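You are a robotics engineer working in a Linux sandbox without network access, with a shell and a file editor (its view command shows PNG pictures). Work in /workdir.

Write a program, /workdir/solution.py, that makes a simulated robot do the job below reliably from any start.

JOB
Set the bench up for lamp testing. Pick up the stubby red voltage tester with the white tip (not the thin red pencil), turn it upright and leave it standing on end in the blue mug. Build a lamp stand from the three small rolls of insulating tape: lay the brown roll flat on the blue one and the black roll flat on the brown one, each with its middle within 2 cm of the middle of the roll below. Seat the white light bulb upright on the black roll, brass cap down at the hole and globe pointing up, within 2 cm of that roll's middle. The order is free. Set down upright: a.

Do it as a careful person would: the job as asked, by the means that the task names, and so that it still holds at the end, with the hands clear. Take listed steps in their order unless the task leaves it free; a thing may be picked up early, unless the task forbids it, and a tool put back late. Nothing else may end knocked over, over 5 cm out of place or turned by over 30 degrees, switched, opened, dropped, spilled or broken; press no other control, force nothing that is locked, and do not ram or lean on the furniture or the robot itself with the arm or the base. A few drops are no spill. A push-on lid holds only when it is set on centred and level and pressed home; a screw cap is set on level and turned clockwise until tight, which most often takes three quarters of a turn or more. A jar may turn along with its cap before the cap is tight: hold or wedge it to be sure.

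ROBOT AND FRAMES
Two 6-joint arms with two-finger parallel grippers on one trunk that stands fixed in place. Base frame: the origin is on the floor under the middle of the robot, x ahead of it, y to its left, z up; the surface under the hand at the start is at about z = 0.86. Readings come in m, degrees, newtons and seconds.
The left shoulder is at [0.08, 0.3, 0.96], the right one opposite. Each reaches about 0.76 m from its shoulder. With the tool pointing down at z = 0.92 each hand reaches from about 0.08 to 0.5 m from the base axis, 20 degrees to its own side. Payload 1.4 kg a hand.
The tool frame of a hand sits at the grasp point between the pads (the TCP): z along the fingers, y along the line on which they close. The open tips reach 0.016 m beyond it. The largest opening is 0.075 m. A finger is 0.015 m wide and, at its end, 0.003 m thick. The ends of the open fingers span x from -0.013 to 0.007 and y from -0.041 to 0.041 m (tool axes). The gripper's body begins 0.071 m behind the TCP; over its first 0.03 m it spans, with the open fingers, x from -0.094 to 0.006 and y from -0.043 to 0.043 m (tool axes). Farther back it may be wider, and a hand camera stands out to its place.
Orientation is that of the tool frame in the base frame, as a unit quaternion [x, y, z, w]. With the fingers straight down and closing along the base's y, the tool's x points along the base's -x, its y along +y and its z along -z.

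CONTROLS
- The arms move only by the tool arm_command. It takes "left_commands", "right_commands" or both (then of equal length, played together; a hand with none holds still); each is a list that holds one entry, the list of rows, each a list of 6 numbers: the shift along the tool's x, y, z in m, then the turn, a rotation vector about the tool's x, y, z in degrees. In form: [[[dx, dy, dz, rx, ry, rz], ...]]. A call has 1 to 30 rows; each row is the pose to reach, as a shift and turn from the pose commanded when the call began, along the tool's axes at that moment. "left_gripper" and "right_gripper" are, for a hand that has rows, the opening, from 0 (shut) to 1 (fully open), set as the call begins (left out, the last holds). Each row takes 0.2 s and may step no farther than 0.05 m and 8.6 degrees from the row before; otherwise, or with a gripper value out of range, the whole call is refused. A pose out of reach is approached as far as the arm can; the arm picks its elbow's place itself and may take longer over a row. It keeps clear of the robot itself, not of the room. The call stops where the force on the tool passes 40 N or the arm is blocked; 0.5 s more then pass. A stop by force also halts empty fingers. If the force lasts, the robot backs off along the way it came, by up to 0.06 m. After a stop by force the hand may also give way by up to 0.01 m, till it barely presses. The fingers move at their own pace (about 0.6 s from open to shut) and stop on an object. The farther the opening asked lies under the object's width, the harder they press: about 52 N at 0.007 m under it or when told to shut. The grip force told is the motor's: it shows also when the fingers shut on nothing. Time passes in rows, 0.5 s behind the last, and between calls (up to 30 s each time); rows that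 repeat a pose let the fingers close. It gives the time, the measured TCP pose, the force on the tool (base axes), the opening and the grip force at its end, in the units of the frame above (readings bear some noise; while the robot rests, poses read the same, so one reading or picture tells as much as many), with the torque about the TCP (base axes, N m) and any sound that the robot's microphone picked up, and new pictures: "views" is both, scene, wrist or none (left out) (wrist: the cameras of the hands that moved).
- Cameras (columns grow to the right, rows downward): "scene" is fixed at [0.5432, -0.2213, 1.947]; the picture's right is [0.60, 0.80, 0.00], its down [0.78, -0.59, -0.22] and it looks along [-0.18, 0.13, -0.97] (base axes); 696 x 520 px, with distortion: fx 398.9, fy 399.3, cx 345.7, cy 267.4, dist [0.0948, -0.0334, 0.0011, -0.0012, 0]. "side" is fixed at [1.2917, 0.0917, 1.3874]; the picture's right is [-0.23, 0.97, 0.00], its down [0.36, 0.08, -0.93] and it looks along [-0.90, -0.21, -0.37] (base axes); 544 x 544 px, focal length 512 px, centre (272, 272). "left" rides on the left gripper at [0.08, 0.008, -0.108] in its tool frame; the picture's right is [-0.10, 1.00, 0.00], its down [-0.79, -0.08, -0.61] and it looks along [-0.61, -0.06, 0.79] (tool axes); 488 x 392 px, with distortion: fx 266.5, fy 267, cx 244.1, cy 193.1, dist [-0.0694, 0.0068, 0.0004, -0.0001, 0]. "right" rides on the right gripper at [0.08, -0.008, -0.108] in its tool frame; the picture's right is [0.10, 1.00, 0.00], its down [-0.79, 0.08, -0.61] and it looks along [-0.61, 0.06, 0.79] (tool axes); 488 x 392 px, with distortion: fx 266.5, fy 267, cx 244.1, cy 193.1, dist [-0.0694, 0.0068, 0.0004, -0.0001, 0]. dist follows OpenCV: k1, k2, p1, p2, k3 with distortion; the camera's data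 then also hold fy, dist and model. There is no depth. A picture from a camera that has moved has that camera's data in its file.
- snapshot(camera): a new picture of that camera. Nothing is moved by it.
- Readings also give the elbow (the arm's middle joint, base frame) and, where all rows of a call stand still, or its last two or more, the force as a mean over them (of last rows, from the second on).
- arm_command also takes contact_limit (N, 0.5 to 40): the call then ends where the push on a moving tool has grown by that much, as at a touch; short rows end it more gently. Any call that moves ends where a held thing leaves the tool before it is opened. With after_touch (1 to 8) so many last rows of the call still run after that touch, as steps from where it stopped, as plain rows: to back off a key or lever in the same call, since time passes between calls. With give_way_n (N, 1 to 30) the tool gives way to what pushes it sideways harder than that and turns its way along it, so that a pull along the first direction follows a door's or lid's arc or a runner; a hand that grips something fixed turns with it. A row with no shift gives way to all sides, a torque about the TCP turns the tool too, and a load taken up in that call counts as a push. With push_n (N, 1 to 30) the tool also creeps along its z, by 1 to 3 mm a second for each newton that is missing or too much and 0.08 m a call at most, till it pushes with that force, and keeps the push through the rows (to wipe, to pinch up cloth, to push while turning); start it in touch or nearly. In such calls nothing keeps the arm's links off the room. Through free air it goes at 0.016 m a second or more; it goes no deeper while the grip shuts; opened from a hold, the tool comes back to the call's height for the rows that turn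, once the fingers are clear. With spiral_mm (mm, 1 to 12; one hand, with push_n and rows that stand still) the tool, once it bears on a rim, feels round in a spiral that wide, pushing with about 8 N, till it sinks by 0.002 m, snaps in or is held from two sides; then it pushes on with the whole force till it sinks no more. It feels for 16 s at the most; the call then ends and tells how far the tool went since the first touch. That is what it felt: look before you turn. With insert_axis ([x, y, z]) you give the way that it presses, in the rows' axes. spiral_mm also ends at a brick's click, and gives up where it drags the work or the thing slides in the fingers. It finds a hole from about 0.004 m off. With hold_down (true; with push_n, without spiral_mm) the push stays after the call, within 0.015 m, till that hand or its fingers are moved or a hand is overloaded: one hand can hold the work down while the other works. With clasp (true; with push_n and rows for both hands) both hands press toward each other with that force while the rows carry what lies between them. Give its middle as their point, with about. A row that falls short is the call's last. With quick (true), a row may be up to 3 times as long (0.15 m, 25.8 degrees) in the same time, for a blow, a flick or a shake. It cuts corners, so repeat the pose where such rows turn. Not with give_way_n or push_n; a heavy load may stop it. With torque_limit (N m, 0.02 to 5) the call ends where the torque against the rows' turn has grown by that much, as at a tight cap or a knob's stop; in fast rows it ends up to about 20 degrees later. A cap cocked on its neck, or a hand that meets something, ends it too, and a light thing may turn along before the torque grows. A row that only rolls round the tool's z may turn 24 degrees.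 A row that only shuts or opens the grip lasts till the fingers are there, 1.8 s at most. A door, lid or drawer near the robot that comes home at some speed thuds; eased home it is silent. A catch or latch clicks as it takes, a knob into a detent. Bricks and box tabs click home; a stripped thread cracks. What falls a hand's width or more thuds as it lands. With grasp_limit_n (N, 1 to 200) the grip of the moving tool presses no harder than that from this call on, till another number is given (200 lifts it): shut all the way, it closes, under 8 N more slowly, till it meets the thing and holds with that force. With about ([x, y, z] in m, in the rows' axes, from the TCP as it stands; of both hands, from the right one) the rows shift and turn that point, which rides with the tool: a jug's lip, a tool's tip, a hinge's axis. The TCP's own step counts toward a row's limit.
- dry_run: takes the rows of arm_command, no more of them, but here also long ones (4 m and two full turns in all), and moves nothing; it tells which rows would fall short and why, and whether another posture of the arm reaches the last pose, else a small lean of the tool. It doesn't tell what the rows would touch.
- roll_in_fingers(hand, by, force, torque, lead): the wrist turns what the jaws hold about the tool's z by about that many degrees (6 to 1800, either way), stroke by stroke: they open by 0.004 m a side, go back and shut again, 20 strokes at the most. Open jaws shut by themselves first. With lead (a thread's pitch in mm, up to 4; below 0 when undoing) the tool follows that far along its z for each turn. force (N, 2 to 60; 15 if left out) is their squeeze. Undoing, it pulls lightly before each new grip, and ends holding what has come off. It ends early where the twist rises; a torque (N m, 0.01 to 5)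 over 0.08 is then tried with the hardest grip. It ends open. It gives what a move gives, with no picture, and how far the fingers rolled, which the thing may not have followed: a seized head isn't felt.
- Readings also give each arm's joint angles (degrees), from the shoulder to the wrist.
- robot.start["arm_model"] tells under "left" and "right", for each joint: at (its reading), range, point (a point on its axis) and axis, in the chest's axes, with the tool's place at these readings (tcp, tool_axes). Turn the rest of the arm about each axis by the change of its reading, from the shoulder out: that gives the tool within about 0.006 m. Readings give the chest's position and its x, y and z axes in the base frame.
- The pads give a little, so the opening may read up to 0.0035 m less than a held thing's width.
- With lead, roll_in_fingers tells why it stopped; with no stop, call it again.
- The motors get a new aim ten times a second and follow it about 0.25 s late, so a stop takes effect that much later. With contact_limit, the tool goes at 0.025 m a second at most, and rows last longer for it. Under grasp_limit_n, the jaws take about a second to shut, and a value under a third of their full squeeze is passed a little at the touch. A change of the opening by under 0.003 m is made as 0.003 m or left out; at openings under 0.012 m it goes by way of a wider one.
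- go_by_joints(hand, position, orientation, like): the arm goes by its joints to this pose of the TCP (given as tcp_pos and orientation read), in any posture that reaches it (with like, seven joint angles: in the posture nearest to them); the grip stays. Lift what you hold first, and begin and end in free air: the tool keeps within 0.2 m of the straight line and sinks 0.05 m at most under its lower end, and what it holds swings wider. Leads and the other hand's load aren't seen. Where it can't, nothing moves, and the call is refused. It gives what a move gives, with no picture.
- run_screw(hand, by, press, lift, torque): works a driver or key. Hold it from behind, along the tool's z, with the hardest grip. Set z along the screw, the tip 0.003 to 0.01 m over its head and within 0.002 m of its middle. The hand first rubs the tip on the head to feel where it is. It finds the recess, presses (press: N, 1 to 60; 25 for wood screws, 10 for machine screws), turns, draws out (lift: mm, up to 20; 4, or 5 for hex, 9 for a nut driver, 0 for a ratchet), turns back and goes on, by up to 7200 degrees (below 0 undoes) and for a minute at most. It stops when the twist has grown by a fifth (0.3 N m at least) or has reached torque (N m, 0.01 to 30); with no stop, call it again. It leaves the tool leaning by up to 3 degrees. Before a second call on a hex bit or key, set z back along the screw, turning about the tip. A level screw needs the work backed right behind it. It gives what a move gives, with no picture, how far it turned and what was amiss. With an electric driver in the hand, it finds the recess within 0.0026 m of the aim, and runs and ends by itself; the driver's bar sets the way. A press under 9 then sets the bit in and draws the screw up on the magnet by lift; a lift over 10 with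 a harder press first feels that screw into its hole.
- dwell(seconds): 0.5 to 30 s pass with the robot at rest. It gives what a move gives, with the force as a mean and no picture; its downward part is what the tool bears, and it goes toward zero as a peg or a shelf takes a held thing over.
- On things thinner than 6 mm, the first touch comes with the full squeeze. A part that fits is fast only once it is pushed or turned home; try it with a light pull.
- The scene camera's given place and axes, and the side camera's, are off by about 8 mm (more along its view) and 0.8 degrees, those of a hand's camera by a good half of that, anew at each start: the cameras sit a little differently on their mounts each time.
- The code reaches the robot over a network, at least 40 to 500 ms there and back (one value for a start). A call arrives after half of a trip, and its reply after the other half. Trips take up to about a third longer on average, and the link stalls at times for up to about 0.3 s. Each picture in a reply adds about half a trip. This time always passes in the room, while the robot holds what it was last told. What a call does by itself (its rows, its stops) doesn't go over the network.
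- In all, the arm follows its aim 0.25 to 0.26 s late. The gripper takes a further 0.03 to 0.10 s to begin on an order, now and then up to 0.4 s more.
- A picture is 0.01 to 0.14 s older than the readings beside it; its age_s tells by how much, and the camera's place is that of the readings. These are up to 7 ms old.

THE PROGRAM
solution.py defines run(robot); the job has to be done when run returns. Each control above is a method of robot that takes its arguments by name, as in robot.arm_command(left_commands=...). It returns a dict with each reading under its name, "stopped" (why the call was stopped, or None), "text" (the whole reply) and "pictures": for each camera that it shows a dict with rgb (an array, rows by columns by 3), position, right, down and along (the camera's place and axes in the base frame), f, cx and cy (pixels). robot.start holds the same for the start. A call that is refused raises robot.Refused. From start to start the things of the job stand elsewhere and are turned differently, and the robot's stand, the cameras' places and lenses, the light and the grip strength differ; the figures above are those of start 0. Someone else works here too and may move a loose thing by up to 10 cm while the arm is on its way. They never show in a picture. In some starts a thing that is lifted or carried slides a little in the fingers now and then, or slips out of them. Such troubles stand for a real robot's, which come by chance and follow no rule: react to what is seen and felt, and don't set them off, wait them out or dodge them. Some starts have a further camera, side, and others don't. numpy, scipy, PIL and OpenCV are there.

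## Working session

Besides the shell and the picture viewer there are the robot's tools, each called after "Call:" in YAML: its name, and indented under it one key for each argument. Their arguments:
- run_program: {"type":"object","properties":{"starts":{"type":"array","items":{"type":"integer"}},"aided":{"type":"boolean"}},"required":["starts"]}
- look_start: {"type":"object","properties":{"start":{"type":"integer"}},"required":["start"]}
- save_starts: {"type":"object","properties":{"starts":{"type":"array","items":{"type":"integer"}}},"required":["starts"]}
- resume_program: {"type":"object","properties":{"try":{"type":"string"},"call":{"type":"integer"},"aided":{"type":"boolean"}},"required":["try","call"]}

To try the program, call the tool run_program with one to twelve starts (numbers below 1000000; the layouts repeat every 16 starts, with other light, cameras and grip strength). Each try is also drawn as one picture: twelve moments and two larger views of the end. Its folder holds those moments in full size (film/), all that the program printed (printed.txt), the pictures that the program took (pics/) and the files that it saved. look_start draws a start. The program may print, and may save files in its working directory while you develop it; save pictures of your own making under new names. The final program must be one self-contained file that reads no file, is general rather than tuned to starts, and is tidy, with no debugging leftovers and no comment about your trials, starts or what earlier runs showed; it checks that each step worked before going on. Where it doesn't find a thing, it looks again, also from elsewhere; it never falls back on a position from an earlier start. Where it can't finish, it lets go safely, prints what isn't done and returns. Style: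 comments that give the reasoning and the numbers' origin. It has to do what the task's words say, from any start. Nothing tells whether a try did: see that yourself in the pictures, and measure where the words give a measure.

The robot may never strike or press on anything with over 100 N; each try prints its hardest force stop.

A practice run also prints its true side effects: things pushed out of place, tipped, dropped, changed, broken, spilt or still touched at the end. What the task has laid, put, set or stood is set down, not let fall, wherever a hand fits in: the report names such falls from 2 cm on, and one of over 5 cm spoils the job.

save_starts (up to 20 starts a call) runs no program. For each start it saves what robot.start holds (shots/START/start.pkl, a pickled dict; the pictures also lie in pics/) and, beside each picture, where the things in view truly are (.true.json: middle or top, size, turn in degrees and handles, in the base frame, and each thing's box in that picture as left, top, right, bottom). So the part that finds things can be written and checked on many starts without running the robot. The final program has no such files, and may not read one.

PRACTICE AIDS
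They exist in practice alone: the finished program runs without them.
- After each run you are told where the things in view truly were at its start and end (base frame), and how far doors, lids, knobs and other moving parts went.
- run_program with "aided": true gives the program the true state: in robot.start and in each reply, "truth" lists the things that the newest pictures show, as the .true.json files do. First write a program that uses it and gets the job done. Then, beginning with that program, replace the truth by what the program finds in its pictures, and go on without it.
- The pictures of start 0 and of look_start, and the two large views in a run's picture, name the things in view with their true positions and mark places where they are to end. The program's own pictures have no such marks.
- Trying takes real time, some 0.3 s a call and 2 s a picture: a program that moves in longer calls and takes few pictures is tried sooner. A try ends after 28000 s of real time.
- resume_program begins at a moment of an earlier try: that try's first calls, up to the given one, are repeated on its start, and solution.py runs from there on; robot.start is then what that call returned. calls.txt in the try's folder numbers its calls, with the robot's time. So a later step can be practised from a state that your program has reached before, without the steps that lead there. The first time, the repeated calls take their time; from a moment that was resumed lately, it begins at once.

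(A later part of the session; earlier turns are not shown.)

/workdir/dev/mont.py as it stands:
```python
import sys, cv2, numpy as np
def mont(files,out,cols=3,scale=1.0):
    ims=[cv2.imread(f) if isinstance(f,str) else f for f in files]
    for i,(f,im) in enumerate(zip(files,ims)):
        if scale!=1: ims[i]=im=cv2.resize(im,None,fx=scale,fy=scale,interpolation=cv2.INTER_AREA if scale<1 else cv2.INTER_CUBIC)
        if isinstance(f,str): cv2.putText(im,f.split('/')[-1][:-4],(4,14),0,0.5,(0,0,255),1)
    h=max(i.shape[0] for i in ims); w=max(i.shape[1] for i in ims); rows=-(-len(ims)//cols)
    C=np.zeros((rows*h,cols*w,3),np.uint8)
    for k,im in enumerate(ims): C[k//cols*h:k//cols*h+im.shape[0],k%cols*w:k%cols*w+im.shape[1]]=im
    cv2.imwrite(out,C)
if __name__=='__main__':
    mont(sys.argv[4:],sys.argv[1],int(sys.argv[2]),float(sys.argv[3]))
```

View /workdir/runs/008_start14/dbg1.jpg

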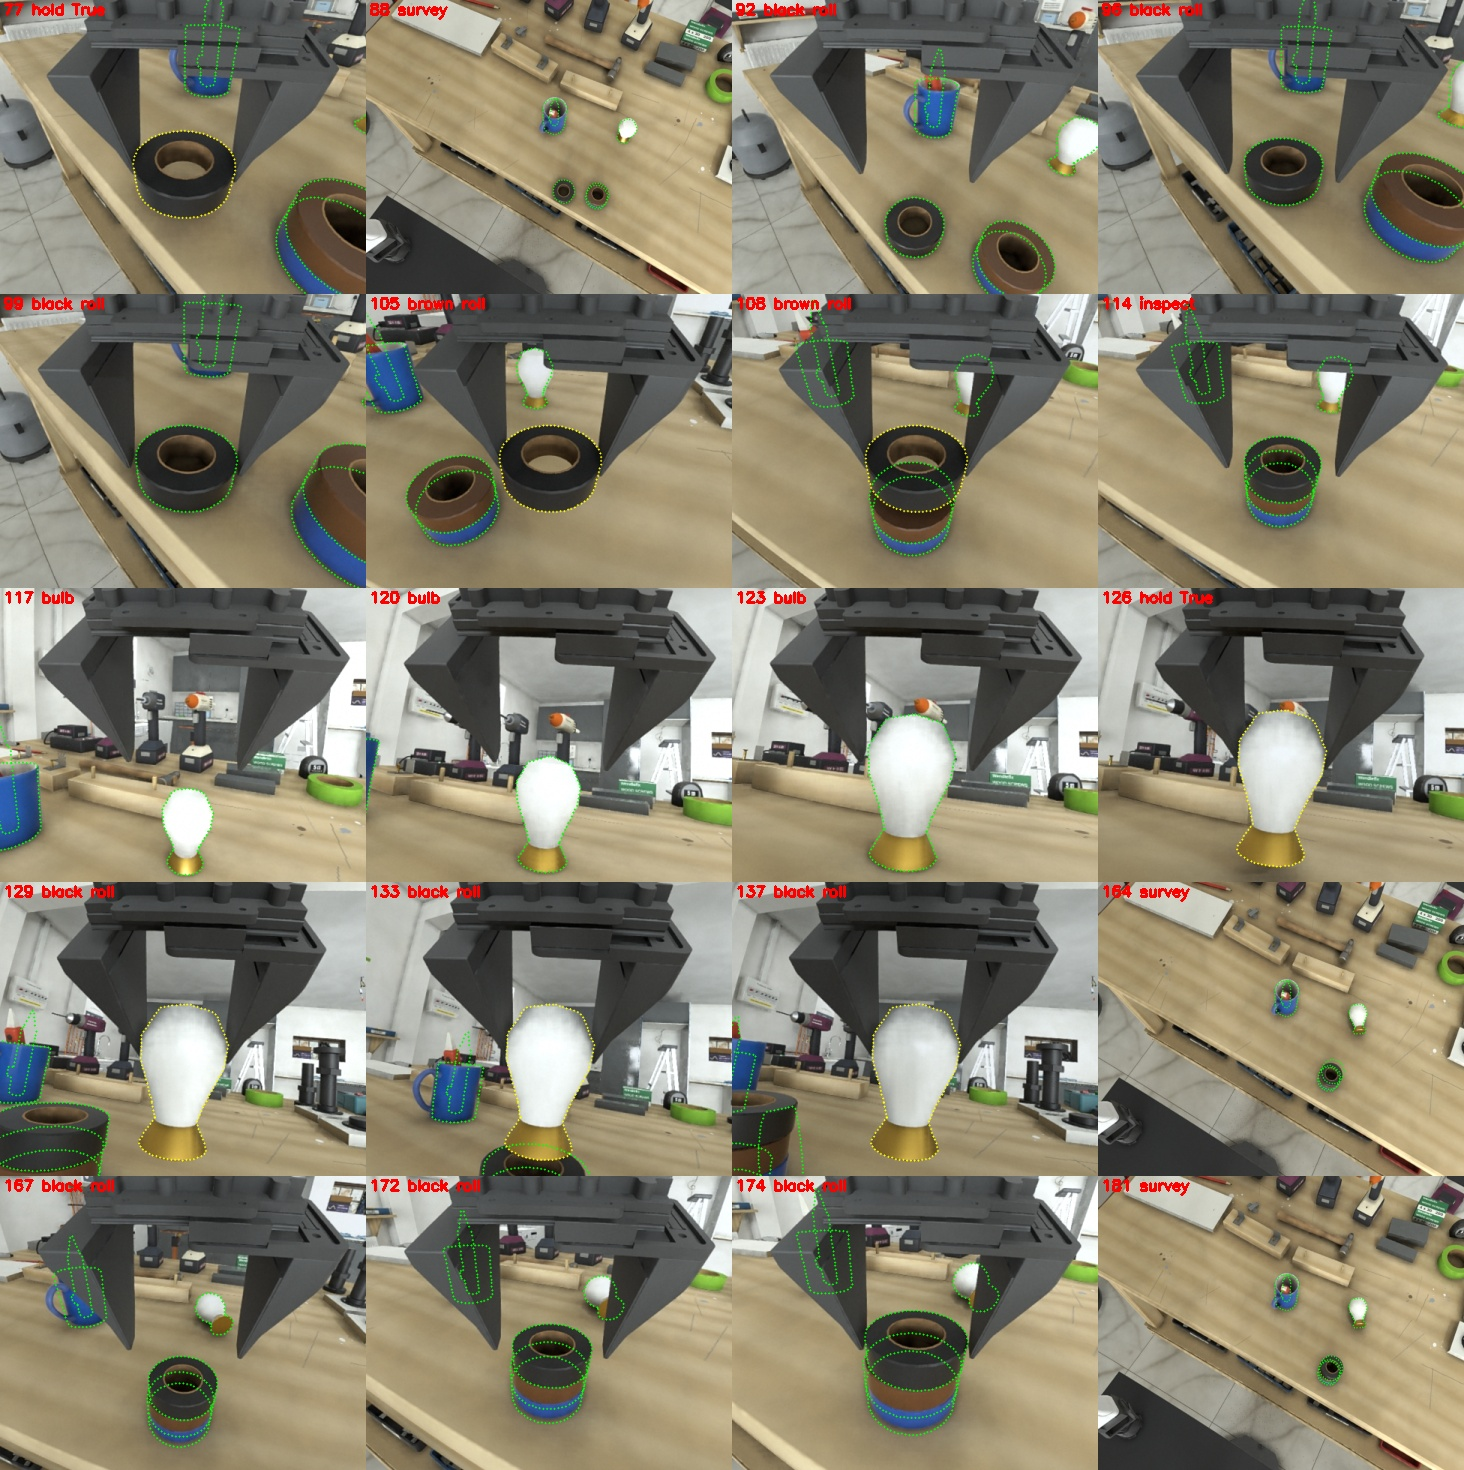

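```bash
cd /workdir/runs/008_start14 && sed -n '/^\[127 /,/^\[161 /p' log.txt | grep -v "^left\|^right" | cut -c1-200; ls pics | tr '\n' ' ' | cut -c1-1500; cat /workdir/dev/lib.py /workdir/dev/t_bench.py /workdir/dev/multi.sh /workdir/dev/ed.py
```

```text
[127 219] survey 0.14 ['bla', 'mug']  bla:0.73 gla:0.72
[128 223]       TRUTH lamp ma [0.494, -0.236, 0.955] yaw 160.0 tilt 1 [0.908, 1.002]
[128 223]   travel right [ 503.4 -233.2  972.2] [61.4  0.2 -2.1] spare 229 miss [ 0.4 -0.1 -0.3]
[129 224] hold bulb True pad in thing [-0.4 -0.3 64.1] lean 61.4 side -2.0 w 56.8
[129 224] look black roll moved 0.4 at [ 490.8 -153.4  898. ] rel [63.2 80.9 37.3] shift [10.1  6.3  0.7] twist [-1.  -1.   1.3] scores  bla:0.37 WIDE-bla:0.50
[130 227]       TRUTH lamp ma [0.474, -0.162, 0.982] yaw 170.0 tilt 1 [0.935, 1.029]
[130 227]   travel right [ 484.5 -155.8 1002.2] [61.4  0.1 -2.3] spare 213 miss [2.6 0.3 0.9]
[132 229]       TRUTH lamp ma [0.476, -0.161, 0.978] yaw 170.0 tilt 0 [0.931, 1.024]
[132 229]   settle calls 2 miss [ 0.8 -0.1  5.2] rot [ 0.3 -1.1 -0.2] lag [2.5 0.9 0. ] F [-3.8, -2.6, -2.1]
[133 230] hold bulb True pad in thing [-0.4 -0.4 64.1] lean 61.3 side -1.9 w 56.8
[133 230] look black roll moved None at [ 490.8 -153.4  898. ] rel [82.3  2.9 55.6] shift [10.1  6.3  0.7] twist [-1.  -1.   1.3] scores  bla:0.23
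[134 230] update black roll [ 47.8 -22.6 -11.7]
[134 230] survey 0.14 ['bla', 'mug']  bla:0.00 WIDE-bla:0.75 gla:0.71
[136 235]       TRUTH lamp ma [0.506, -0.266, 0.949] yaw 160.0 tilt 1 [0.902, 0.996]
[136 235]   travel right [ 515.9 -259.9  967.8] [61.2  4.  -4.4] spare 225 miss [2.4 0.9 0. ]
[137 236] hold bulb True pad in thing [ 0.1 -0.  64.2] lean 60.6 side -2.1 w 56.8
[137 236] look black roll moved 1.0 at [ 539.9 -174.2  894.6] rel [64.5 85.9 66.8] shift [22.4  5.3 17.6] twist [-0.2 -1.9  0.6] scores  bla:0.33 WIDE-bla:0.42 bro:0.22
[137 236] TROUBLE the black roll is off its place
[138 238]       TRUTH lamp ma [0.503, -0.266, 0.966] yaw 160.0 tilt 1 [0.919, 1.013]
[139 242]       TRUTH lamp ma [0.693, -0.158, 0.907] yaw -180.0 tilt 1 [0.86, 0.955]
[139 242]   travel right [ 716.  -150.8  945.4] [ 59.6  14.3 -10.6] spare 44 miss [2.5 2.2 0.1]
[140 243]       TRUTH lamp ma [0.697, -0.157, 0.907] yaw -180.0 tilt 1 [0.86, 0.954]
[141 245]       TRUTH lamp ma [0.701, -0.155, 0.907] yaw -180.0 tilt 1 [0.86, 0.954]
[142 246]   settle calls 3 miss [-4.5 -1.4 -8.6] rot [-1.   3.9  0.4] lag [ -5.1   1.2 -17.5] F [6.1, 0.5, 3.3]
[143 248]       TRUTH lamp ma [0.703, -0.153, 0.907] yaw -179.0 tilt 3 [0.86, 0.955]
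[145 255]       TRUTH lamp ma [0.708, -0.151, 0.912] yaw -178.0 tilt 3 [0.864, 0.961]
[145 255] STOPPED stopped in row 15 (right hand): the arm was blocked; the commanded pose is now the measured one | time: 255.2
[145 255] TROUBLE the right arm was stopped: stopped in row 15 (right hand): the arm was blocked; the commanded pose is now the measured one
[146 257]       TRUTH lamp ma [0.7, -0.153, 0.911] yaw -178.0 tilt 4 [0.862, 0.961]
[147 258]       TRUTH lamp ma [0.689, -0.159, 0.91] yaw -180.0 tilt 10 [0.857, 0.962]
[147 258]   travel right [ 716.  -150.8  945.4] [ 59.6  14.3 -10.6] spare 44 miss [ 3.5  1.7 -0.4]
[149 260]       TRUTH lamp ma [0.696, -0.157, 0.91] yaw -179.0 tilt 10 [0.857, 0.963]
[150 262]   settle calls 3 miss [-5.6 -2.3 -9.4] rot [-0.8  3.   0.2] lag [ -0.7   1.3 -18. ] F [0.9, -0.3, 5.3]
[152 267]       TRUTH lamp ma [0.704, -0.151, 0.915] yaw -180.0 tilt 17 [0.859, 0.971]
[152 267] STOPPED stopped in row 16 (right hand): the arm was blocked; the commanded pose is now the measured one | time: 267.3
[152 267] TROUBLE the right arm was stopped: stopped in row 16 (right hand): the arm was blocked; the commanded pose is now the measured one
[153 269]       TRUTH lamp ma [0.696, -0.153, 0.915] yaw 180.0 tilt 20 [0.857, 0.972]
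[154 270]       TRUTH lamp ma [0.683, -0.16, 0.911] yaw 178.0 tilt 27 [0.852, 0.97]
[154 270]   travel right [ 716.  -150.8  945.4] [ 59.6  14.3 -10.6] spare 44 miss [4.1 1.3 0.6]
[156 272]   settle calls 2 miss [-1.2 -1.1 -7.6] rot [-0.3  1.4 -0.1] lag [ 0.   0.  -8.6] F [0.8, -0.2, 5.3]
[157 274]       TRUTH lamp ma [0.691, -0.156, 0.91] yaw 176.0 tilt 34 [0.85, 0.971]
[159 276]       TRUTH lamp ma [0.688, -0.157, 0.91] yaw 175.0 tilt 35 [0.849, 0.971]
[159 276]   settle calls 3 miss [ -2.7  -0.3 -18.2] rot [-1.2  5.8 -0.5] lag [-11.7  -6.9 -18. ] F [7.0, 2.4, 3.3]
[160 278]       TRUTH lamp ma [0.701, -0.164, 0.887] yaw 149.0 tilt 84 [0.849, 0.925]
[160 278]   grip 0.075 -> 74.6 N 0.2 F [0.2, 0.0, 1.0]
[161 280]       TRUTH lamp ma [0.699, -0.161, 0.887] yaw 144.0 tilt 83 [0.847, 0.928]
000_left.json 000_left.png 000_right.json 000_right.png 000_scene.json 000_scene.png 000_side.json 000_side.png 002_right.json 002_right.png 005_left.json 005_left.png 007_scene.json 007_scene.png 011_scene.json 011_scene.png 012_left.json 012_left.png 017_left.json 017_left.png 022_left.json 022_left.png 025_left.json 025_left.png 027_scene.json 027_scene.png 030_left.json 030_left.png 033_left.json 033_left.png 035_scene.json 035_scene.png 038_left.json 038_left.png 050_scene.json 050_scene.png 053_scene.json 053_scene.png 054_right.json 054_right.png 057_right.json 057_right.png 060_right.json 060_right.png 065_right.json 065_right.png 068_right.json 068_right.png 070_scene.json 070_scene.png 072_right.json 072_right.png 076_right.json 076_right.png 083_right.json 083_right.png 085_scene.json 085_scene.png 086_right.json 086_right.png 089_right.json 089_right.png 092_right.json 092_right.png 095_right.json 095_right.png 096_scene.json 096_scene.png 108_scene.json 108_scene.png 112_scene.json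 112_scene.png 113_right.json 113_right.png 117_right.json 117_right.png 121_right.json 121_right.png 124_right.json 124_right.png 125_scene.json 125_scene.png 127_right.json 127_right.png 130_right.json 130_right.png 137_right.json 137_right.png 139_scene.json 139_scene.png 140_right.json 140_right.png 143_right.json 143_right.png 146_right.json 146_right.png 150_right.json 150_right.png 151_scene.json 151_scene.png 153_right.json 153_right.png 157_right.json 157_right.png 158_scene.js
import glob,pickle,json,sys,os,time
_src=''.join(open(f).read() for f in sorted(glob.glob('/workdir/dev/p[0-9]_*.py')))
exec(compile(_src,'joined','exec'))
from mont import mont
np.set_printoptions(precision=1,suppress=True,linewidth=170)
def draw(im,picture,shape,pose,k=1,col=(0,255,0)):
    for c,P,uv,n in outline(picture,shape.parts,pose,4):
        for q in uv: cv2.circle(im,(int(round((q[0]+.5)*k-.5)),int(round((q[1]+.5)*k-.5))),0 if k<2 else 1,col,-1)
    if shape.core is not None:
        for q in picture.project(pose.apply(shape.core)): cv2.circle(im,(int(round((q[0]+.5)*k-.5)),int(round((q[1]+.5)*k-.5))),0 if k<2 else 1,(0,0,255),-1)
def crop(picture,shape,pose,size=200,label='',ext=0.065):
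    c=picture.project(middle(shape,pose)); h=max(ext,shape.height*0.6)*picture.pixels_per_metre(middle(shape,pose)); k=size/2/h
    M=np.array([[k,0,size/2-k*c[0]],[0,k,size/2-k*c[1]]])
    im=cv2.warpAffine(np.ascontiguousarray(picture.data['rgb'][:,:,::-1]),M,(size,size),flags=cv2.INTER_CUBIC)
    pts=[uv for _,_,uv,_ in colour_outline(picture,shape,pose,6/k)]
    if shape.core is not None and not is_glancing(picture,shape,pose): pts.append(picture.project(pose.apply(shape.core)))
    for q in np.vstack(pts)@M[:,:2].T+M[:,2]:
        if 0<=q[0]<size-1 and 0<=q[1]<size-1: im[int(round(q[1])):int(round(q[1]))+2,int(round(q[0])):int(round(q[0]))+2]=(0,255,0)
    if picture.rgb.shape[1]<500: im=im[::-1,::-1].copy()
    cv2.putText(im,label,(2,12),0,0.42,(0,0,255),1)
    return im
def rd(r,h): return Pose(r[h+'_tcp_pos'],Rotation.from_quat(r[h+'_orientation']).as_matrix())
def truths(T):
    out={}; rolls=['brown roll','blue roll','black roll']
    for t in T:
        n=t['name']
        if n.startswith('roll') and rolls: out[rolls.pop(0)]=t
        elif n=='voltage pen': out['tester']=t
        elif n=='mug': out['mug']=t
        elif n.startswith('lamp'): out['bulb']=t
    return out
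def true_pose(n,t):
    c=np.array(t['centre'])
    if n=='tester': return lying(SHAPES[n],c[0],c[1],t['yaw'])
    if n=='mug': c=c-0.019*level(t['yaw'])
    return standing(c[0],c[1],t['foot_top_z'][0])
def load_shots(run):
    out=pickle.load(open(f'/workdir/runs/{run}/shots.pkl','rb'))
    for s in out:
        s['run']=run; s['shot']['rgb']=cv2.imdecode(s['shot']['rgb'],cv2.IMREAD_COLOR); s['pose']=Pose(*s['pose']); s['mount']=Pose(*s['mount'])
        s['hold']=Pose(*s['hold']) if s['hold'] else None; s['things']={n:Pose(*p) for n,p in s['things'].items()}
    return out
def shot_picture(s,with_load=False):
    pic=Picture(s['shot'],s['pose']@s['mount'],shade=0.9)
    for part in finger_parts(s['width'])+[GRIPPER_BODY]: pic.block(s['pose'].apply(part))
    if with_load and s['load']:
        for c,_ in SHAPES[s['load']].parts: pic.block((s['pose']@s['hold']).apply(c))
    return pic
# usage: t_bench.py run names maxn  -> refit every shot near the recorded pose
from lib import *
run=sys.argv[1]; names=sys.argv[2].split(','); lo,hi=int(sys.argv[3]),int(sys.argv[4]); ims=[]; first={}
for s in load_shots(run):
    if not any(s['name'].startswith(n) for n in names) or not lo<=s['n']<=hi: continue
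    shape=SHAPES[s['name']]
    if s['tag']=='hold':
        pic=shot_picture(s); tool,pad=s['pose'],Pose(PAD)
        g=[tool@pad@Pose([0,0,d],about(1,a))@pad.inverse()@s['hold'] for d in (0,-0.007,0.007) for a in (0,-10,10,-20,20)]
        pose,sc=search(pic,shape,g,0.012,[0.008]*3+[6,6,2 if shape.details else 0.01],tool@s["hold"]); known=tool@s['hold']
    else:
        pic=shot_picture(s,True); known=s['things'][s['name']]
        if s['name']=='mug': known=first.setdefault('mug',known)
        pose,sc=search(pic,shape,[known.shifted(d*pic.pose.R[:,2]) for d in (-0.007,0,0.007)],0.018,fit_slack(known,0.008,0.008,2),known)
    if pose is None: pose=known
    d=1000*(middle(shape,pose)-middle(shape,known))
    ims.append(crop(pic,shape,pose,240,f"{s['n']}{s['tag'][0]} {sc:.2f} {d[0]:.0f},{d[1]:.0f},{d[2]:.0f} a{angle_between(pose.R[:,2],known.R[:,2]):.1f}",0.05))
ims+=[np.zeros_like(ims[0])]*(-len(ims)%6)
cv2.imwrite('../v/b.jpg',np.vstack([np.hstack(ims[i:i+6]) for i in range(0,len(ims),6)]))
rm -f ../v/m_*.jpg; i=0
for a in "$@"; do python t_bench.py $a; i=$((i+1)); cp ../v/b.jpg ../v/m_$i.jpg; done
python -c "
import cv2,numpy as np,glob
cv2.imwrite('../v/b.jpg',np.vstack([cv2.imread(f) for f in sorted(glob.glob('../v/m_*.jpg'))]))"
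def sub(f,old,new,count=1):
    s=open(f).read(); assert s.count(old)>=1,(f,old); assert count!=1 or s.count(old)==1,('many',f,old); open(f,'w').write(s.replace(old,new))
def between(f,a,b,new):
    s=open(f).read(); i=s.index(a); j=s.index(b,i) if b else len(s); open(f,'w').write(s[:i]+new+s[j:])
```

```bash
cd /workdir/runs/008_start11 && grep -v "settle\|travel\|^left\|^right\|TRUTH volt" log.txt | cut -c1-170 | awk 'NR<=30 || (NR>=75 && NR<=150)'
```

```text
[0 0]       TRUTH mug [0.589, 0.144, 0.907] yaw 50.0 tilt 0 [0.86, 0.955]
[0 0]       TRUTH roll of [0.484, -0.331, 0.869] yaw 63.0 tilt 0 [0.86, 0.879]
[0 0]       TRUTH roll of [0.546, -0.087, 0.869] yaw 18.0 tilt 0 [0.86, 0.879]
[0 0]       TRUTH roll of [0.42, -0.016, 0.869] yaw -157.0 tilt 0 [0.86, 0.879]
[0 0]       TRUTH lamp ma [0.699, -0.272, 0.906] yaw 180.0 tilt 0 [0.86, 0.953]
[4 11] mounts (array([-3.1,  2. , 12.9]), 0.71) (array([-1.9, -3. ,  3.8]), 0.66)
[5 11] survey None ['blu', 'bro', 'bla', 'mug', 'bul', 'tes']  WIDE-blu:0.94 WIDE-bro:0.98 WIDE-bla:0.92 WIDE-mug:0.61 WIDE-bul:0.90 WIDE-tes:0.76 blu[539.7 -91.7 860. ] 
[5 11] ===== tester 
[5 11] plan tester ('left', 'cost 5.3', array([39.3,  7.9, -9.6]), 'stop', None)
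[7 25] survey 0.14 ['blu', 'bro', 'bla', 'bul', 'tes']  blu:0.92 bro:0.98 bla:0.90 gla:0.56 WIDE-mug:0.64 whi:0.89 red:0.74
[8 26] look tester moved 0.9 at [621.  290.7 870. ] rel [-88.7 -13.1 220.5] shift [-3.8 -0.6 -3.6] twist [ 0.3  3.4 -0.3] scores  tes:0.76 bla:0.00 mug:0.77
[8 26] plan tester ('left', 'cost 5.2', array([ 44.1,  10. , -10.2]), 'stop', None)
[11 34] look tester moved None at [621.  290.7 870. ] rel [-76.6  -0.3 122.9] shift [-3.8 -0.6 -3.6] twist [ 0.3  3.4 -0.3] scores  tes:0.00
[11 34] TROUBLE the tester has moved
[13 40] update tester [28.4 64.  -1.7]
[13 40] survey None ['blu', 'bro', 'bla', 'mug', 'bul', 'tes']  blu:0.92 bro:0.98 bla:0.92 gla:0.59 WIDE-mug:0.62 whi:0.90 red:0.00 WIDE-tes:0.65 blu[539.7 -91.7 860. ] b
[13 40] ===== tester 
[13 40] plan tester ('left', 'cost 5.2', array([44.8, -5.1,  5.1]), 'stop', None)
[15 52] survey 0.14 ['blu', 'bro', 'bla', 'bul', 'tes']  blu:0.92 bro:0.98 bla:0.91 gla:0.58 WIDE-mug:0.61 whi:0.90 red:0.64
[16 53] look tester moved 1.3 at [650.1 356.6 870. ] rel [-53.1   8.8 234.1] shift [-6.1 -4.3  0. ] twist [0.6 4.  1.1] scores  tes:0.69 mug:0.74
[16 53] plan tester ('left', 'cost 5.2', array([39.9, -2.9,  3.5]), 'stop', None)
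[20 62] look tester moved 0.9 at [649.4 354.4 870. ] rel [-80.4  -5.5 111.8] shift [-4.   0.5 -4.8] twist [-0.1  3.1  0.6] scores  tes:0.48 bla:0.00 mug:0.52
[22 64] look tester moved 0.3 at [649.4 355.  870. ] rel [-83.7   1.4 114.1] shift [-4.2  0.  -6. ] twist [0.1 2.7 0.6] scores  tes:0.55 bla:0.00 mug:0.57
[23 66]   grip 0.04000000000000001 -> 39.9 N 0.0 F [-0.3, 0.3, -2.3]
[26 70] look tester moved 0.7 at [648.8 355.7 870. ] rel [-76.    1.   74.6] shift [-3.  -0.9 -6.8] twist [-0.1  2.5  0.7] scores  tes:0.43 bla:0.00 mug:0.17
[27 72]   grip 0.0 -> 23.3 N 50.0 F [-3.7, -0.2, -0.2]
[29 74] hold tester False pad in thing [  5.1   0.  100.6] lean 49.8 side -0.0 w 23.1
[30 74] survey 0.14 ['blu', 'bro', 'bla', 'bul']  blu:0.93 bro:0.98 bla:0.92 gla:0.58 WIDE-mug:0.67 whi:0.90
[32 82] hold tester False pad in thing [  5.1   0.  100.6] lean 49.8 side -0.0 w 23.1
[32 82] look mug moved 0.2 at [576.6 127.9 860. ] rel [-111.4 -113.3  171.6] shift [2.7 1.2 4.2] twist [-1.6  2.1  1. ] scores  mug:0.73
[90 176]       TRUTH roll of [0.545, -0.087, 0.922] yaw -177.0 tilt 1 [0.912, 0.932]
[92 178] hold black roll True pad in thing [ 2.4  1.8 15.7] lean 29.7 side 0.0 w 66.6
[92 178] look brown roll moved 0.5 at [539.5 -90.  879. ] rel [23.9  1.1 49.4] shift [-10.1  -2.    2. ] twist [-0.9 -1.9  2.8] scores  bro:0.56 mug:0.85 bul:0.00
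[93 180]       TRUTH roll of [0.548, -0.085, 0.917] yaw -177.0 tilt 1 [0.907, 0.927]
[95 182]       TRUTH roll of [0.55, -0.085, 0.912] yaw -177.0 tilt 1 [0.902, 0.922]
[96 184]       TRUTH roll of [0.549, -0.086, 0.908] yaw -177.0 tilt 1 [0.898, 0.919]
[98 186]   grip 0.075 -> 75.0 N 0.0 F [2.9, 1.5, 1.3]
[101 191] inspect black roll off [ 4.1 -0.8 19. ] [-0.4  1.1 19. ] tilt 0.0 scores  bla:0.77 bro:0.67 blu:0.71
[101 191] ===== bulb 
[101 191] plan bulb ('right', 'cost 0.3', array([55. , -1.4,  1. ]), 'stop', None)
[103 195] survey 0.14 ['bla', 'bul']  bla:0.85 gla:0.47 WIDE-mug:0.52 whi:0.89
[104 196] look bulb moved 0.5 at [ 693.2 -281.2  860. ] rel [ 18.8  10.8 160.1] shift [-10.8  -8.2   4.1] twist [-0.9 -1.6  2.7] scores  bul:0.90 bla:0.00
[104 196] plan bulb ('right', 'cost 0.3', array([55. , -1.5,  1.1]), 'stop', None)
[107 200] look bulb moved 0.8 at [ 693.4 -280.4  860. ] rel [ 50.9   3.4 105.6] shift [-11.5 -10.7   4.7] twist [-1.3 -1.4  2.7] scores  bul:0.78 bla:0.00
[109 202] look bulb moved 0.1 at [ 693.4 -280.3  860. ] rel [ 52.    1.6 103.9] shift [-11.4 -10.7   5. ] twist [-1.5 -1.4  2.7] scores  bul:0.75 bla:0.00
[112 207] look bulb moved 0.4 at [ 693.5 -280.6  860. ] rel [48.4 -1.4 44.3] shift [-12.   -9.2   4.1] twist [-1.5 -1.6  2.5] scores  bul:0.68 bla:0.00
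[113 210]       TRUTH lamp ma [0.699, -0.269, 0.907] yaw 180.0 tilt 0 [0.86, 0.953]
[113 210]   grip 0.0 -> 56.7 N 11.6 F [0.5, 0.5, 2.4]
[114 212]       TRUTH lamp ma [0.697, -0.269, 0.926] yaw 180.0 tilt 1 [0.879, 0.973]
[115 212] hold bulb True pad in thing [-1.3 -0.3 63.6] lean 56.2 side -0.1 w 56.7
[116 212] survey 0.14 ['bla']  bla:0.86 gla:0.48 WIDE-mug:0.52
[117 216]       TRUTH lamp ma [0.575, -0.159, 0.949] yaw -169.0 tilt 0 [0.903, 0.996]
[118 217] hold bulb True pad in thing [-0.5 -0.3 63.8] lean 55.5 side -0.2 w 56.7
[118 217] look black roll moved 0.4 at [543.1 -91.7 898. ] rel [59.4 77.3 37.3] shift [-12.   -7.3   4.3] twist [-1.6 -1.4  2.4] scores  bla:0.36 WIDE-bla:0.36 mug:0.00
[119 221]       TRUTH lamp ma [0.548, -0.086, 0.985] yaw -160.0 tilt 0 [0.938, 1.031]
[121 223]       TRUTH lamp ma [0.548, -0.086, 0.977] yaw -160.0 tilt 1 [0.93, 1.024]
[122 224] hold bulb True pad in thing [-1.1 -0.3 63.7] lean 55.8 side -0.2 w 56.7
[122 224] look black roll moved 2.0 at [542.2 -93.5 898. ] rel [76.   0.8 62.8] shift [-11.4  -7.9   4.2] twist [-1.7 -1.8  3.2] scores  bla:0.61 mug:0.79
[123 226]       TRUTH lamp ma [0.55, -0.086, 0.973] yaw -161.0 tilt 0 [0.926, 1.02]
[124 227]       TRUTH lamp ma [0.551, -0.085, 0.964] yaw -161.0 tilt 0 [0.917, 1.01]
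[126 230]   grip 0.075 -> 74.8 N 0.0 F [2.8, 0.4, -0.3]
[129 235] inspect bulb off [ 0.9  2.1 19. ] [ 3.1 -3.  19. ] [-0.4  1.1 19. ] tilt 0.0 scores  bul:0.81 bla:0.68 bro:0.38
[130 237]   grip 0.075 -> 75.0 N 0.1 F [0.6, 1.0, 0.1]
[135 248] update black roll [ 177.5 -428.5   -8.8]
[135 248] survey None ['bla', 'mug', 'bul', 'tes']  blu:0.00 WIDE-blu:0.00 bro:0.00 WIDE-bro:0.13 bla:0.00 WIDE-bla:0.52 gla:0.47 WIDE-mug:0.51 whi:0.70 blu[539.4 -91.7 8
[135 248] ===== bulb aside
[135 248] plan bulb ('right', 'cost 2.4', array([39.9, -2.4,  2.9]), 'stop', (array([ 543. , -211.4,  906.5]), 0))
[138 260] survey 0.14 ['bul']  bla:0.53 WIDE-bla:0.50 gla:0.46 WIDE-mug:0.51 whi:0.69
[139 261] look bulb moved 1.1 at [543.4 -90.3 917.3] rel [ 31.8  -0.3 117.3] shift [-11.8  -1.    3.9] twist [-1.3 -0.9  2. ] scores  bul:0.79 mug:0.86
[139 261] plan bulb ('right', 'cost 2.4', array([40. ,  3.2, -4. ]), 'stop', (array([ 543.3, -210.3,  906.5]), 0))
[141 264] look bulb moved 0.4 at [543.  -90.1 917. ] rel [ 32.2   0.7 115.1] shift [-11.1  -1.2   4.6] twist [-1.4 -0.9  2.1] scores  bul:0.78
[144 269] look bulb moved 1.0 at [543.  -89.  917.4] rel [38.7  3.2 55. ] shift [-10.5  -3.7   3.6] twist [-1.3 -1.2  1.9] scores  bul:0.65 mug:0.77
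[145 271]       TRUTH roll of [0.55, -0.086, 0.907] yaw -177.0 tilt 0 [0.898, 0.917]
[145 271]       TRUTH lamp ma [0.552, -0.087, 0.964] yaw -161.0 tilt 0 [0.917, 1.01]
[145 271]   grip 0.0 -> 56.7 N 12.8 F [-2.4, -1.6, -1.0]
[146 273]       TRUTH lamp ma [0.553, -0.086, 0.993] yaw -161.0 tilt 0 [0.946, 1.04]
[147 274] hold bulb True pad in thing [ 0.4 -0.2 64.2] lean 40.4 side 0.1 w 56.7
[148 274] survey 0.14 []  bro:0.00 WIDE-bro:0.09 bla:0.54 WIDE-bla:0.50 gla:0.46 WIDE-mug:0.52
[149 278]       TRUTH lamp ma [0.549, -0.206, 0.931] yaw -179.0 tilt 0 [0.884, 0.977]
[150 279] hold bulb True pad in thing [ 0.6 -0.2 64.2] lean 40.1 side 0.1 w 56.7
[151 280]       TRUTH lamp ma [0.549, -0.206, 0.919] yaw -180.0 tilt 1 [0.872, 0.966]
[152 282]       TRUTH lamp ma [0.551, -0.205, 0.907] yaw -180.0 tilt 1 [0.86, 0.954]
[153 283]       TRUTH lamp ma [0.55, -0.205, 0.906] yaw -180.0 tilt 0 [0.86, 0.953]
[153 283]   grip 0.075 -> 74.8 N 0.0 F [-0.5, -0.5, 1.5]
[154 286] ===== black roll 
[154 286] plan black roll None
[154 286] TROUBLE there is no way to move the black roll from where it is
[156 292] update black roll [-178.8  419.1  -33.4]
[156 292] survey None ['bla', 'bul', 'tes']  blu:0.00 WIDE-blu:0.00 bro:0.00 WIDE-bro:0.21 bla:0.53 WIDE-bla:0.75 gla:0.45 WIDE-mug:0.49 whi:0.90 blu[539.4 -91.7 860. ] b
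[157 292] update black roll [ 2.8 10.9 -1.4]
[157 292] survey None ['bla', 'bul', 'tes']  blu:0.00 WIDE-blu:0.00 bro:0.00 WIDE-bro:0.22 bla:0.83 gla:0.45 WIDE-mug:0.53 whi:0.90 blu[539.4 -91.7 860. ] bro[539.  -90.5
[168 322] ===== bulb 
[168 322] plan bulb ('right', 'cost 0.0', array([40. , -0.4,  0.5]), 'stop', None)
[170 329] survey 0.14 ['bla', 'bul']  bla:0.84 gla:0.51 WIDE-mug:0.53 whi:0.90
[171 330] look bulb moved 0.0 at [ 543.3 -210.3  860. ] rel [ 44.2  18.5 140.2] shift [-11.2  -3.5   5.8] twist [-1.1 -1.2  1.9] scores  bul:0.94 bla:0.63
[171 330] plan bulb ('right', 'cost 0.0', array([40. , -0.4,  0.4]), 'stop', None)
[176 338] look bulb moved 0.2 at [ 543.2 -210.1  860. ] rel [ 34.4   1.4 114.2] shift [-10.6  -3.9   5.3] twist [-1.  -1.1  2. ] scores  bul:0.94 bla:0.42
[178 342] look bulb moved 0.1 at [ 543.2 -210.3  860. ] rel [37.7  0.8 55.5] shift [-11.7  -4.    4.3] twist [-0.8 -1.9  2.3] scores  bul:0.76 bla:0.70
[179 344]   grip 0.0 -> 56.7 N 13.1 F [-4.9, -0.4, 0.3]
[180 346]       TRUTH lamp ma [0.55, -0.209, 0.934] yaw 178.0 tilt 1 [0.886, 0.981]
[181 347] hold bulb True pad in thing [ 1.8 -0.2 65.3] lean 40.3 side -0.3 w 56.7
[182 347] survey 0.14 ['bla']  bla:0.84 gla:0.51 WIDE-mug:0.52
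[183 349]       TRUTH lamp ma [0.579, -0.169, 0.953] yaw -179.0 tilt 1 [0.906, 1.0]
[184 350] hold bulb True pad in thing [ 1.7 -0.2 65.4] lean 40.2 side -0.4 w 56.7
[184 350] look black roll moved 1.1 at [543.5 -90.8 898. ] rel [57.8 87.9 51.8] shift [-11.4  -5.7   3.8] twist [-1.  -1.8  2.4] scores  bla:0.80 mug:0.00
[185 353]       TRUTH lamp ma [0.555, -0.087, 0.981] yaw -171.0 tilt 2 [0.933, 1.028]
```

```bash
cd /workdir/runs/008_start4 && grep -v "^left\|^right" log.txt | cut -c1-190 | sed -n '/===== black/,/===== bulb/p' | head -40; echo; cd ../008_start2;  grep -v "^left\|^right" log.txt | cut -c1-190 | sed -n '/===== tester/,/===== brown/p' | head -70
```

```text
[67 123] ===== black roll 
[67 123] plan black roll ('right', 'cost 0.7', array([30. ,  0.3, -0.6]), 'stop', None)
[68 126]   travel right [338.5 -72.6 996.4] [30.   0.4 -0.6] spare 143 miss [-3.2  2.3 -3.4]
[69 126] survey 0.14 ['bro', 'mug', 'bul']  bro:0.84 bla:0.40 WIDE-bla:0.40 gla:0.64 whi:0.73
[70 128] look black roll moved 0.5 at [388.1 -32.  860. ] rel [ 15.6   4.4 153.5] shift [-7.6 16.3  1.2] twist [-0.7 -1.  -3.7] scores  bla:0.97 bro:0.80 bul:0.94
[70 128] plan black roll ('right', 'cost 0.7', array([30. ,  0.2, -0.3]), 'stop', None)
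[71 131]   travel right [361.5 -54.  906.4] [30.   0.2 -0.3] spare 178 miss [-1.2  0.5 -3.6]
[72 132]   settle calls 1 miss [-1.1  0.5 -3.5] rot [-0.   0.1  0.3] lag [0. 0. 0.] F [1.0, -0.5, 1.1]
[73 133] look black roll moved 0.2 at [388.1 -31.8 860. ] rel [-4.7  1.8 60.5] shift [-7.4 15.8  1.5] twist [-0.7 -0.7 -3.7] scores  bla:0.92 bro:0.57 bul:0.00
[74 135]       TRUTH roll of [0.404, 0.043, 0.869] yaw 5.0 tilt 0 [0.86, 0.879]
[75 136]   settle calls 2 miss [1.6 0.8 0.4] rot [ 0.1 -0.5  0. ] lag [1.  2.8 0. ] F [-2.7, -3.3, 0.1]
[76 137] look black roll moved None at [388.1 -31.8 860. ] rel [ 3.9 -0.4 19.9] shift [-7.4 15.8  1.5] twist [-0.7 -0.7 -3.7] scores  bla:0.00
[77 142]   grip 0.0 -> 0.0 N 10.8 F [-1.3, -1.4, 0.4]
[77 142] TROUBLE the fingers shut to 0 mm, which is not the black roll
[78 144]   grip 0.075 -> 74.6 N 0.1 F [-1.8, -2.3, -0.1]
[80 147]   grip 0.075 -> 75.0 N 0.0 F [-0.3, -2.2, -2.2]
[83 157]   travel right [ 186.9 -572.1 1020. ] [15. -0.  0.] spare 103 miss [-0.1 -0.9  0.1]
[84 159]   travel left [ 186.9  571.7 1020. ] [15.  0. -0.] spare 122 miss [-0.4 -0.1 -0.1]
[85 159] update black roll [12.6 90.1  0.8]
[85 159] survey None ['bro', 'bla', 'mug', 'bul', 'tes']  blu:0.00 WIDE-blu:0.18 bro:0.83 bla:0.00 WIDE-bla:0.86 gla:0.62 whi:0.73 blu[507.7 -20.6 860. ] bro[508.4 -19.1 879. ] bla[400.8  58
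[85 159] ===== black roll 
[85 159] plan black roll ('right', 'cost 0.7', array([30. ,  1.8, -3.1]), 'stop', None)
[87 171]   travel right [357.8  10.2 996.4] [29.9  1.9 -3.3] spare 95 miss [ 1.8  0.1 -1.5]
[88 171] survey 0.14 ['bro', 'mug', 'bul']  bro:0.85 bla:0.00 WIDE-bla:0.35 gla:0.65 whi:0.73
[89 172] look black roll moved 0.3 at [401.1  58.1 860. ] rel [ 11.7  -4.8 151.4] shift [-6.8 16.   0.9] twist [-0.6 -0.5 -3.4] scores  bla:0.97 bro:0.83 bul:0.00
[89 172] plan black roll ('right', 'cost 0.7', array([29.9,  1.9, -3.4]), 'stop', None)
[90 175]   travel right [379.1  31.6 906.4] [29.9  2.1 -3.6] spare 120 miss [ 0.1 -0.8 -3.3]
[91 176]   settle calls 1 miss [ 0.2 -0.7 -3.3] rot [-0.3 -0.2  0. ] lag [0. 0. 0.] F [0.6, -0.5, 2.8]
[92 177] look black roll moved 0.4 at [401.4  58.5 860. ] rel [-5.6 -0.7 60.1] shift [-6.8 15.6  0.6] twist [-0.7 -0.3 -3.1] scores  bla:0.91 bro:0.59 mug:0.84 bul:0.00
[94 180]   settle calls 2 miss [-1.6 -0.2 -0. ] rot [-0.  -0.1 -0.1] lag [0.9 3.  0. ] F [-3.8, -3.2, 0.3]
[95 181] look black roll moved 0.1 at [401.3  58.6 860. ] rel [ 6.1  1.7 18.5] shift [-6.5 15.   0. ] twist [-0.8 -0.2 -3.2] scores  bla:0.71 bro:0.70 mug:0.77 bul:0.00
[96 183]       TRUTH roll of [0.405, 0.043, 0.87] yaw 5.0 tilt 0 [0.86, 0.879]
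[96 183]   grip 0.0 -> 67.1 N 20.5 F [-3.0, -2.1, 1.5]
[97 185]       TRUTH roll of [0.407, 0.044, 0.894] yaw 5.0 tilt 1 [0.884, 0.904]
[98 186] hold black roll True pad in thing [ 1.   1.1 14.2] lean 30.1 side -0.1 w 67.1
[99 186] survey 0.14 ['bro', 'mug', 'bul']  bro:0.84 gla:0.64 whi:0.73
[100 188]       TRUTH roll of [0.441, 0.015, 0.924] yaw 3.0 tilt 0 [0.914, 0.934]
[100 188]   travel right [435.8  23.6 936.4] [29.9  3.9 -6.9] spare 73 miss [-1.3 -1.7  3.1]
[101 189] hold black roll True pad in thing [ 1.   1.2 14.2] lean 30.3 side -0.1 w 67.1
[101 189] look brown roll moved 0.9 at [508.9 -19.9 879. ] rel [ 15.2 -85.   53.9] shift [-7.3 16.3 -0.1] twist [-0.7 -0.2 -3.2] scores  bro:0.75 mug:0.55 bul:0.00

[5 12] ===== tester 
[5 12] plan tester ('left', 'cost 7.7', array([  23.9,  -28. , -116.3]), 'stop', None)
[7 30]   travel left [ 574.8  366.1 1011.5] [  23.4  -28.5 -115.1] spare 31 miss [ 2.6  0.6 -0.4]
[8 30] survey 0.14 ['blu', 'bro', 'bla', 'mug', 'bul', 'tes']  blu:0.79 bro:0.98 bla:0.82 gla:0.74 whi:0.83 red:0.68
[9 31] look tester moved 0.7 at [673.9 260.4 870. ] rel [ 44.4   2.5 212.5] shift [ 1.4 16.1  7.7] twist [ 1.6 -0.8  0.6] scores  tes:0.85 mug:0.00
[9 31] plan tester ('left', 'cost 7.7', array([  23.3,  -28.5, -115. ]), 'stop', None)
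[10 37]       TRUTH voltage [0.602, 0.342, 0.87] yaw 109.0 tilt 0 [0.86, 0.88]
[10 37]   travel left [635.1 373.6 921.5] [  22.7  -29.  -113.8] spare 13 miss [ 1.6 -1.3 -4. ]
[11 38]   settle calls 1 miss [ 1.6 -1.2 -4. ] rot [-0.5 -0.1 -0.1] lag [0. 0. 0.] F [-3.6, -1.0, 0.5]
[12 39] look tester moved None at [673.9 260.4 870. ] rel [ 69.6  28.2 110.2] shift [ 1.4 16.1  7.7] twist [ 1.6 -0.8  0.6] scores  tes:0.00
[12 39] TROUBLE the tester has moved
[14 48]   travel left [ 186.7  571.9 1020. ] [15.  0. -0.] spare 130 miss [-0.6 -1.  -2.1]
[15 48] update tester [-45.5  25.5   3.8]
[15 48] survey None ['blu', 'bro', 'bla', 'mug', 'bul', 'tes']  blu:0.80 bro:0.98 bla:0.82 gla:0.72 whi:0.83 red:0.00 WIDE-tes:0.68 blu[621.7 -15.9 860. ] bro[ 595.8 -213.9  860. ] bla[ 482.
[15 48] ===== tester 
[15 48] plan tester ('left', 'cost 3.5', array([  13.7,  -26.9, -118.3]), 'stop', None)
[17 61]   travel left [ 589.   392.2 1009.2] [  28.3  -27.1 -117.5] spare 45 miss [ 0.3 -0.5 -2.7]
[18 61] survey 0.14 ['blu', 'bro', 'bla', 'mug', 'bul', 'tes']  blu:0.80 bro:0.98 bla:0.81 gla:0.74 whi:0.83 red:0.67
[19 62] look tester moved 0.1 at [627.1 285.6 870. ] rel [ 11.8  62.8 169.4] shift [-0.3 13.8  7.9] twist [ 2.3 -1.4  0.6] scores  tes:0.81 mug:0.00
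[19 62] plan tester ('left', 'cost 3.6', array([  15.8,  -31.6, -118.4]), 'stop', None)
[20 65]   travel left [585.8 398.6 916.9] [  14.9  -32.  -116.7] spare 25 miss [ 1.6  0.3 -1.8]
[22 67]   settle calls 2 miss [-0.4 -0.9 -1.5] rot [-0.4  0.  -0.1] lag [1.3 0.8 0. ] F [-5.9, -3.7, -0.2]
[23 68] look tester moved 0.1 at [627.8 285.8 870. ] rel [ 71.   28.1 105.5] shift [-0.3 14.8  4.7] twist [ 1.8 -1.7  0.6] scores  tes:0.68 mug:0.00
[24 70]   grip 0.06588190451025208 -> 66.0 N 0.2 F [-4.7, -2.8, 0.0]
[26 73]   settle calls 2 miss [-0.7  0.2  0.9] rot [0.1 0.6 0.2] lag [-1.2 -0.8 -4.8] F [5.1, 3.3, 1.2]
[27 74] look tester moved 0.8 at [627.  284.9 870. ] rel [79.4 29.5 68.3] shift [ 0.1 17.5  4.3] twist [ 1.1 -1.7  0.3] scores  tes:0.61 mug:0.00
[28 76]       TRUTH voltage [0.613, 0.345, 0.87] yaw 126.0 tilt 0 [0.86, 0.881]
[28 76]   grip 0.0 -> 23.5 N 50.4 F [-2.9, 0.3, 0.3]
[29 78]       TRUTH voltage [0.61, 0.344, 0.889] yaw 126.0 tilt 1 [0.878, 0.899]
[30 78] hold tester True pad in thing [  2.8   0.2 109.3] lean 54.2 side 1.5 w 23.5
[31 78] survey 0.14 ['blu', 'bro', 'bla', 'mug', 'bul']  blu:0.79 bro:0.99 bla:0.83 gla:0.75 whi:0.83
[32 85]       TRUTH voltage [0.519, 0.224, 1.024] yaw -2.0 tilt 69 [0.95, 1.098]
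[32 85]   travel left [ 529.1  243.1 1065.2] [31.2  0.7  1.3] spare 16 miss [0.3 0.4 3.7]
[33 86] hold tester True pad in thing [  4.9  -0.1 109.6] lean 55.8 side 1.0 w 23.3
[33 86] look mug moved 0.3 at [583.7 111.6 860. ] rel [  47.8 -119.6  209.9] shift [ 2.8 12.3  8. ] twist [ 0.6 -2.4  0.4] scores  mug:0.81
[34 89]       TRUTH voltage [0.56, 0.103, 1.056] yaw 149.0 tilt 99 [0.98, 1.132]
[34 89]   travel left [ 559.   120.8 1095.1] [62.8  0.3  0.9] spare 85 miss [ 1.8 -1.6  3.8]
[35 90]   settle calls 1 miss [ 1.8 -1.6  3.8] rot [-0.2 -1.2 -0.1] lag [0. 0. 0.] F [5.0, -1.3, 1.2]
[36 91] hold tester False pad in thing [  4.9  -0.1 109.6] lean 55.8 side 1.0 w 23.3
[37 91] survey 0.14 ['blu', 'bro', 'bla', 'mug', 'bul']  blu:0.79 bro:0.98 bla:0.80 gla:0.62 whi:0.83
[38 93]   settle calls 1 miss [ 1.9 -1.5  3.8] rot [-0.2 -1.2 -0.1] lag [0. 0. 0.] F [4.0, -1.6, 1.5]
[39 97]       TRUTH voltage [0.564, 0.103, 0.968] yaw 155.0 tilt 100 [0.892, 1.044]
[39 97]   settle calls 1 miss [-1.6 -0.7 -3.9] rot [-0.2  0.5 -0.4] lag [0. 0. 0.] F [0.1, 0.1, 1.9]
[40 98] look mug moved 0.5 at [584.2 111.2 860. ] rel [113.5   0.2  92.5] shift [-4.6 11.2  8.7] twist [-0.3 -2.8  1.4] scores  mug:0.56 blu:0.82 bla:0.00
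[41 99]       TRUTH voltage [0.566, 0.103, 0.948] yaw 155.0 tilt 99 [0.872, 1.024]
[42 100]       TRUTH voltage [0.567, 0.102, 0.947] yaw 155.0 tilt 98 [0.872, 1.023]
[42 100]   settle calls 2 miss [ 1.4 -0.4  4.7] rot [-0.2 -1.1 -0. ] lag [ 2.6 -0.9  0. ] F [-4.1, 1.8, -1.5]
[43 101]       TRUTH voltage [0.572, 0.1, 0.943] yaw 156.0 tilt 100 [0.867, 1.018]
[45 104]   settle calls 3 miss [-1.   0.6 -3.2] rot [ 0.2  0.4 -0. ] lag [-2.2  0.8  0. ] F [3.8, -1.6, 0.8]
[46 105]       TRUTH voltage [0.564, 0.103, 0.942] yaw 160.0 tilt 105 [0.867, 1.017]
[46 105]   grip 0.048100000000000004 -> 48.3 N 0.1 F [5.7, -2.0, 0.4]
[49 115]   travel left [ 186.7  571.9 1020. ] [15.  0. -0.] spare 120 miss [ 0.7  2.9 -2.7]
[50 115] survey None ['blu', 'bro', 'bla', 'mug', 'bul', 'tes']  blu:0.79 bro:0.98 bla:0.81 gla:0.52 WIDE-mug:0.52 whi:0.83 blu[621.7 -15.9 860. ] bro[ 595.8 -213.9  860. ] bla[ 482.5 -132.8
[50 115] ===== brown roll 
```

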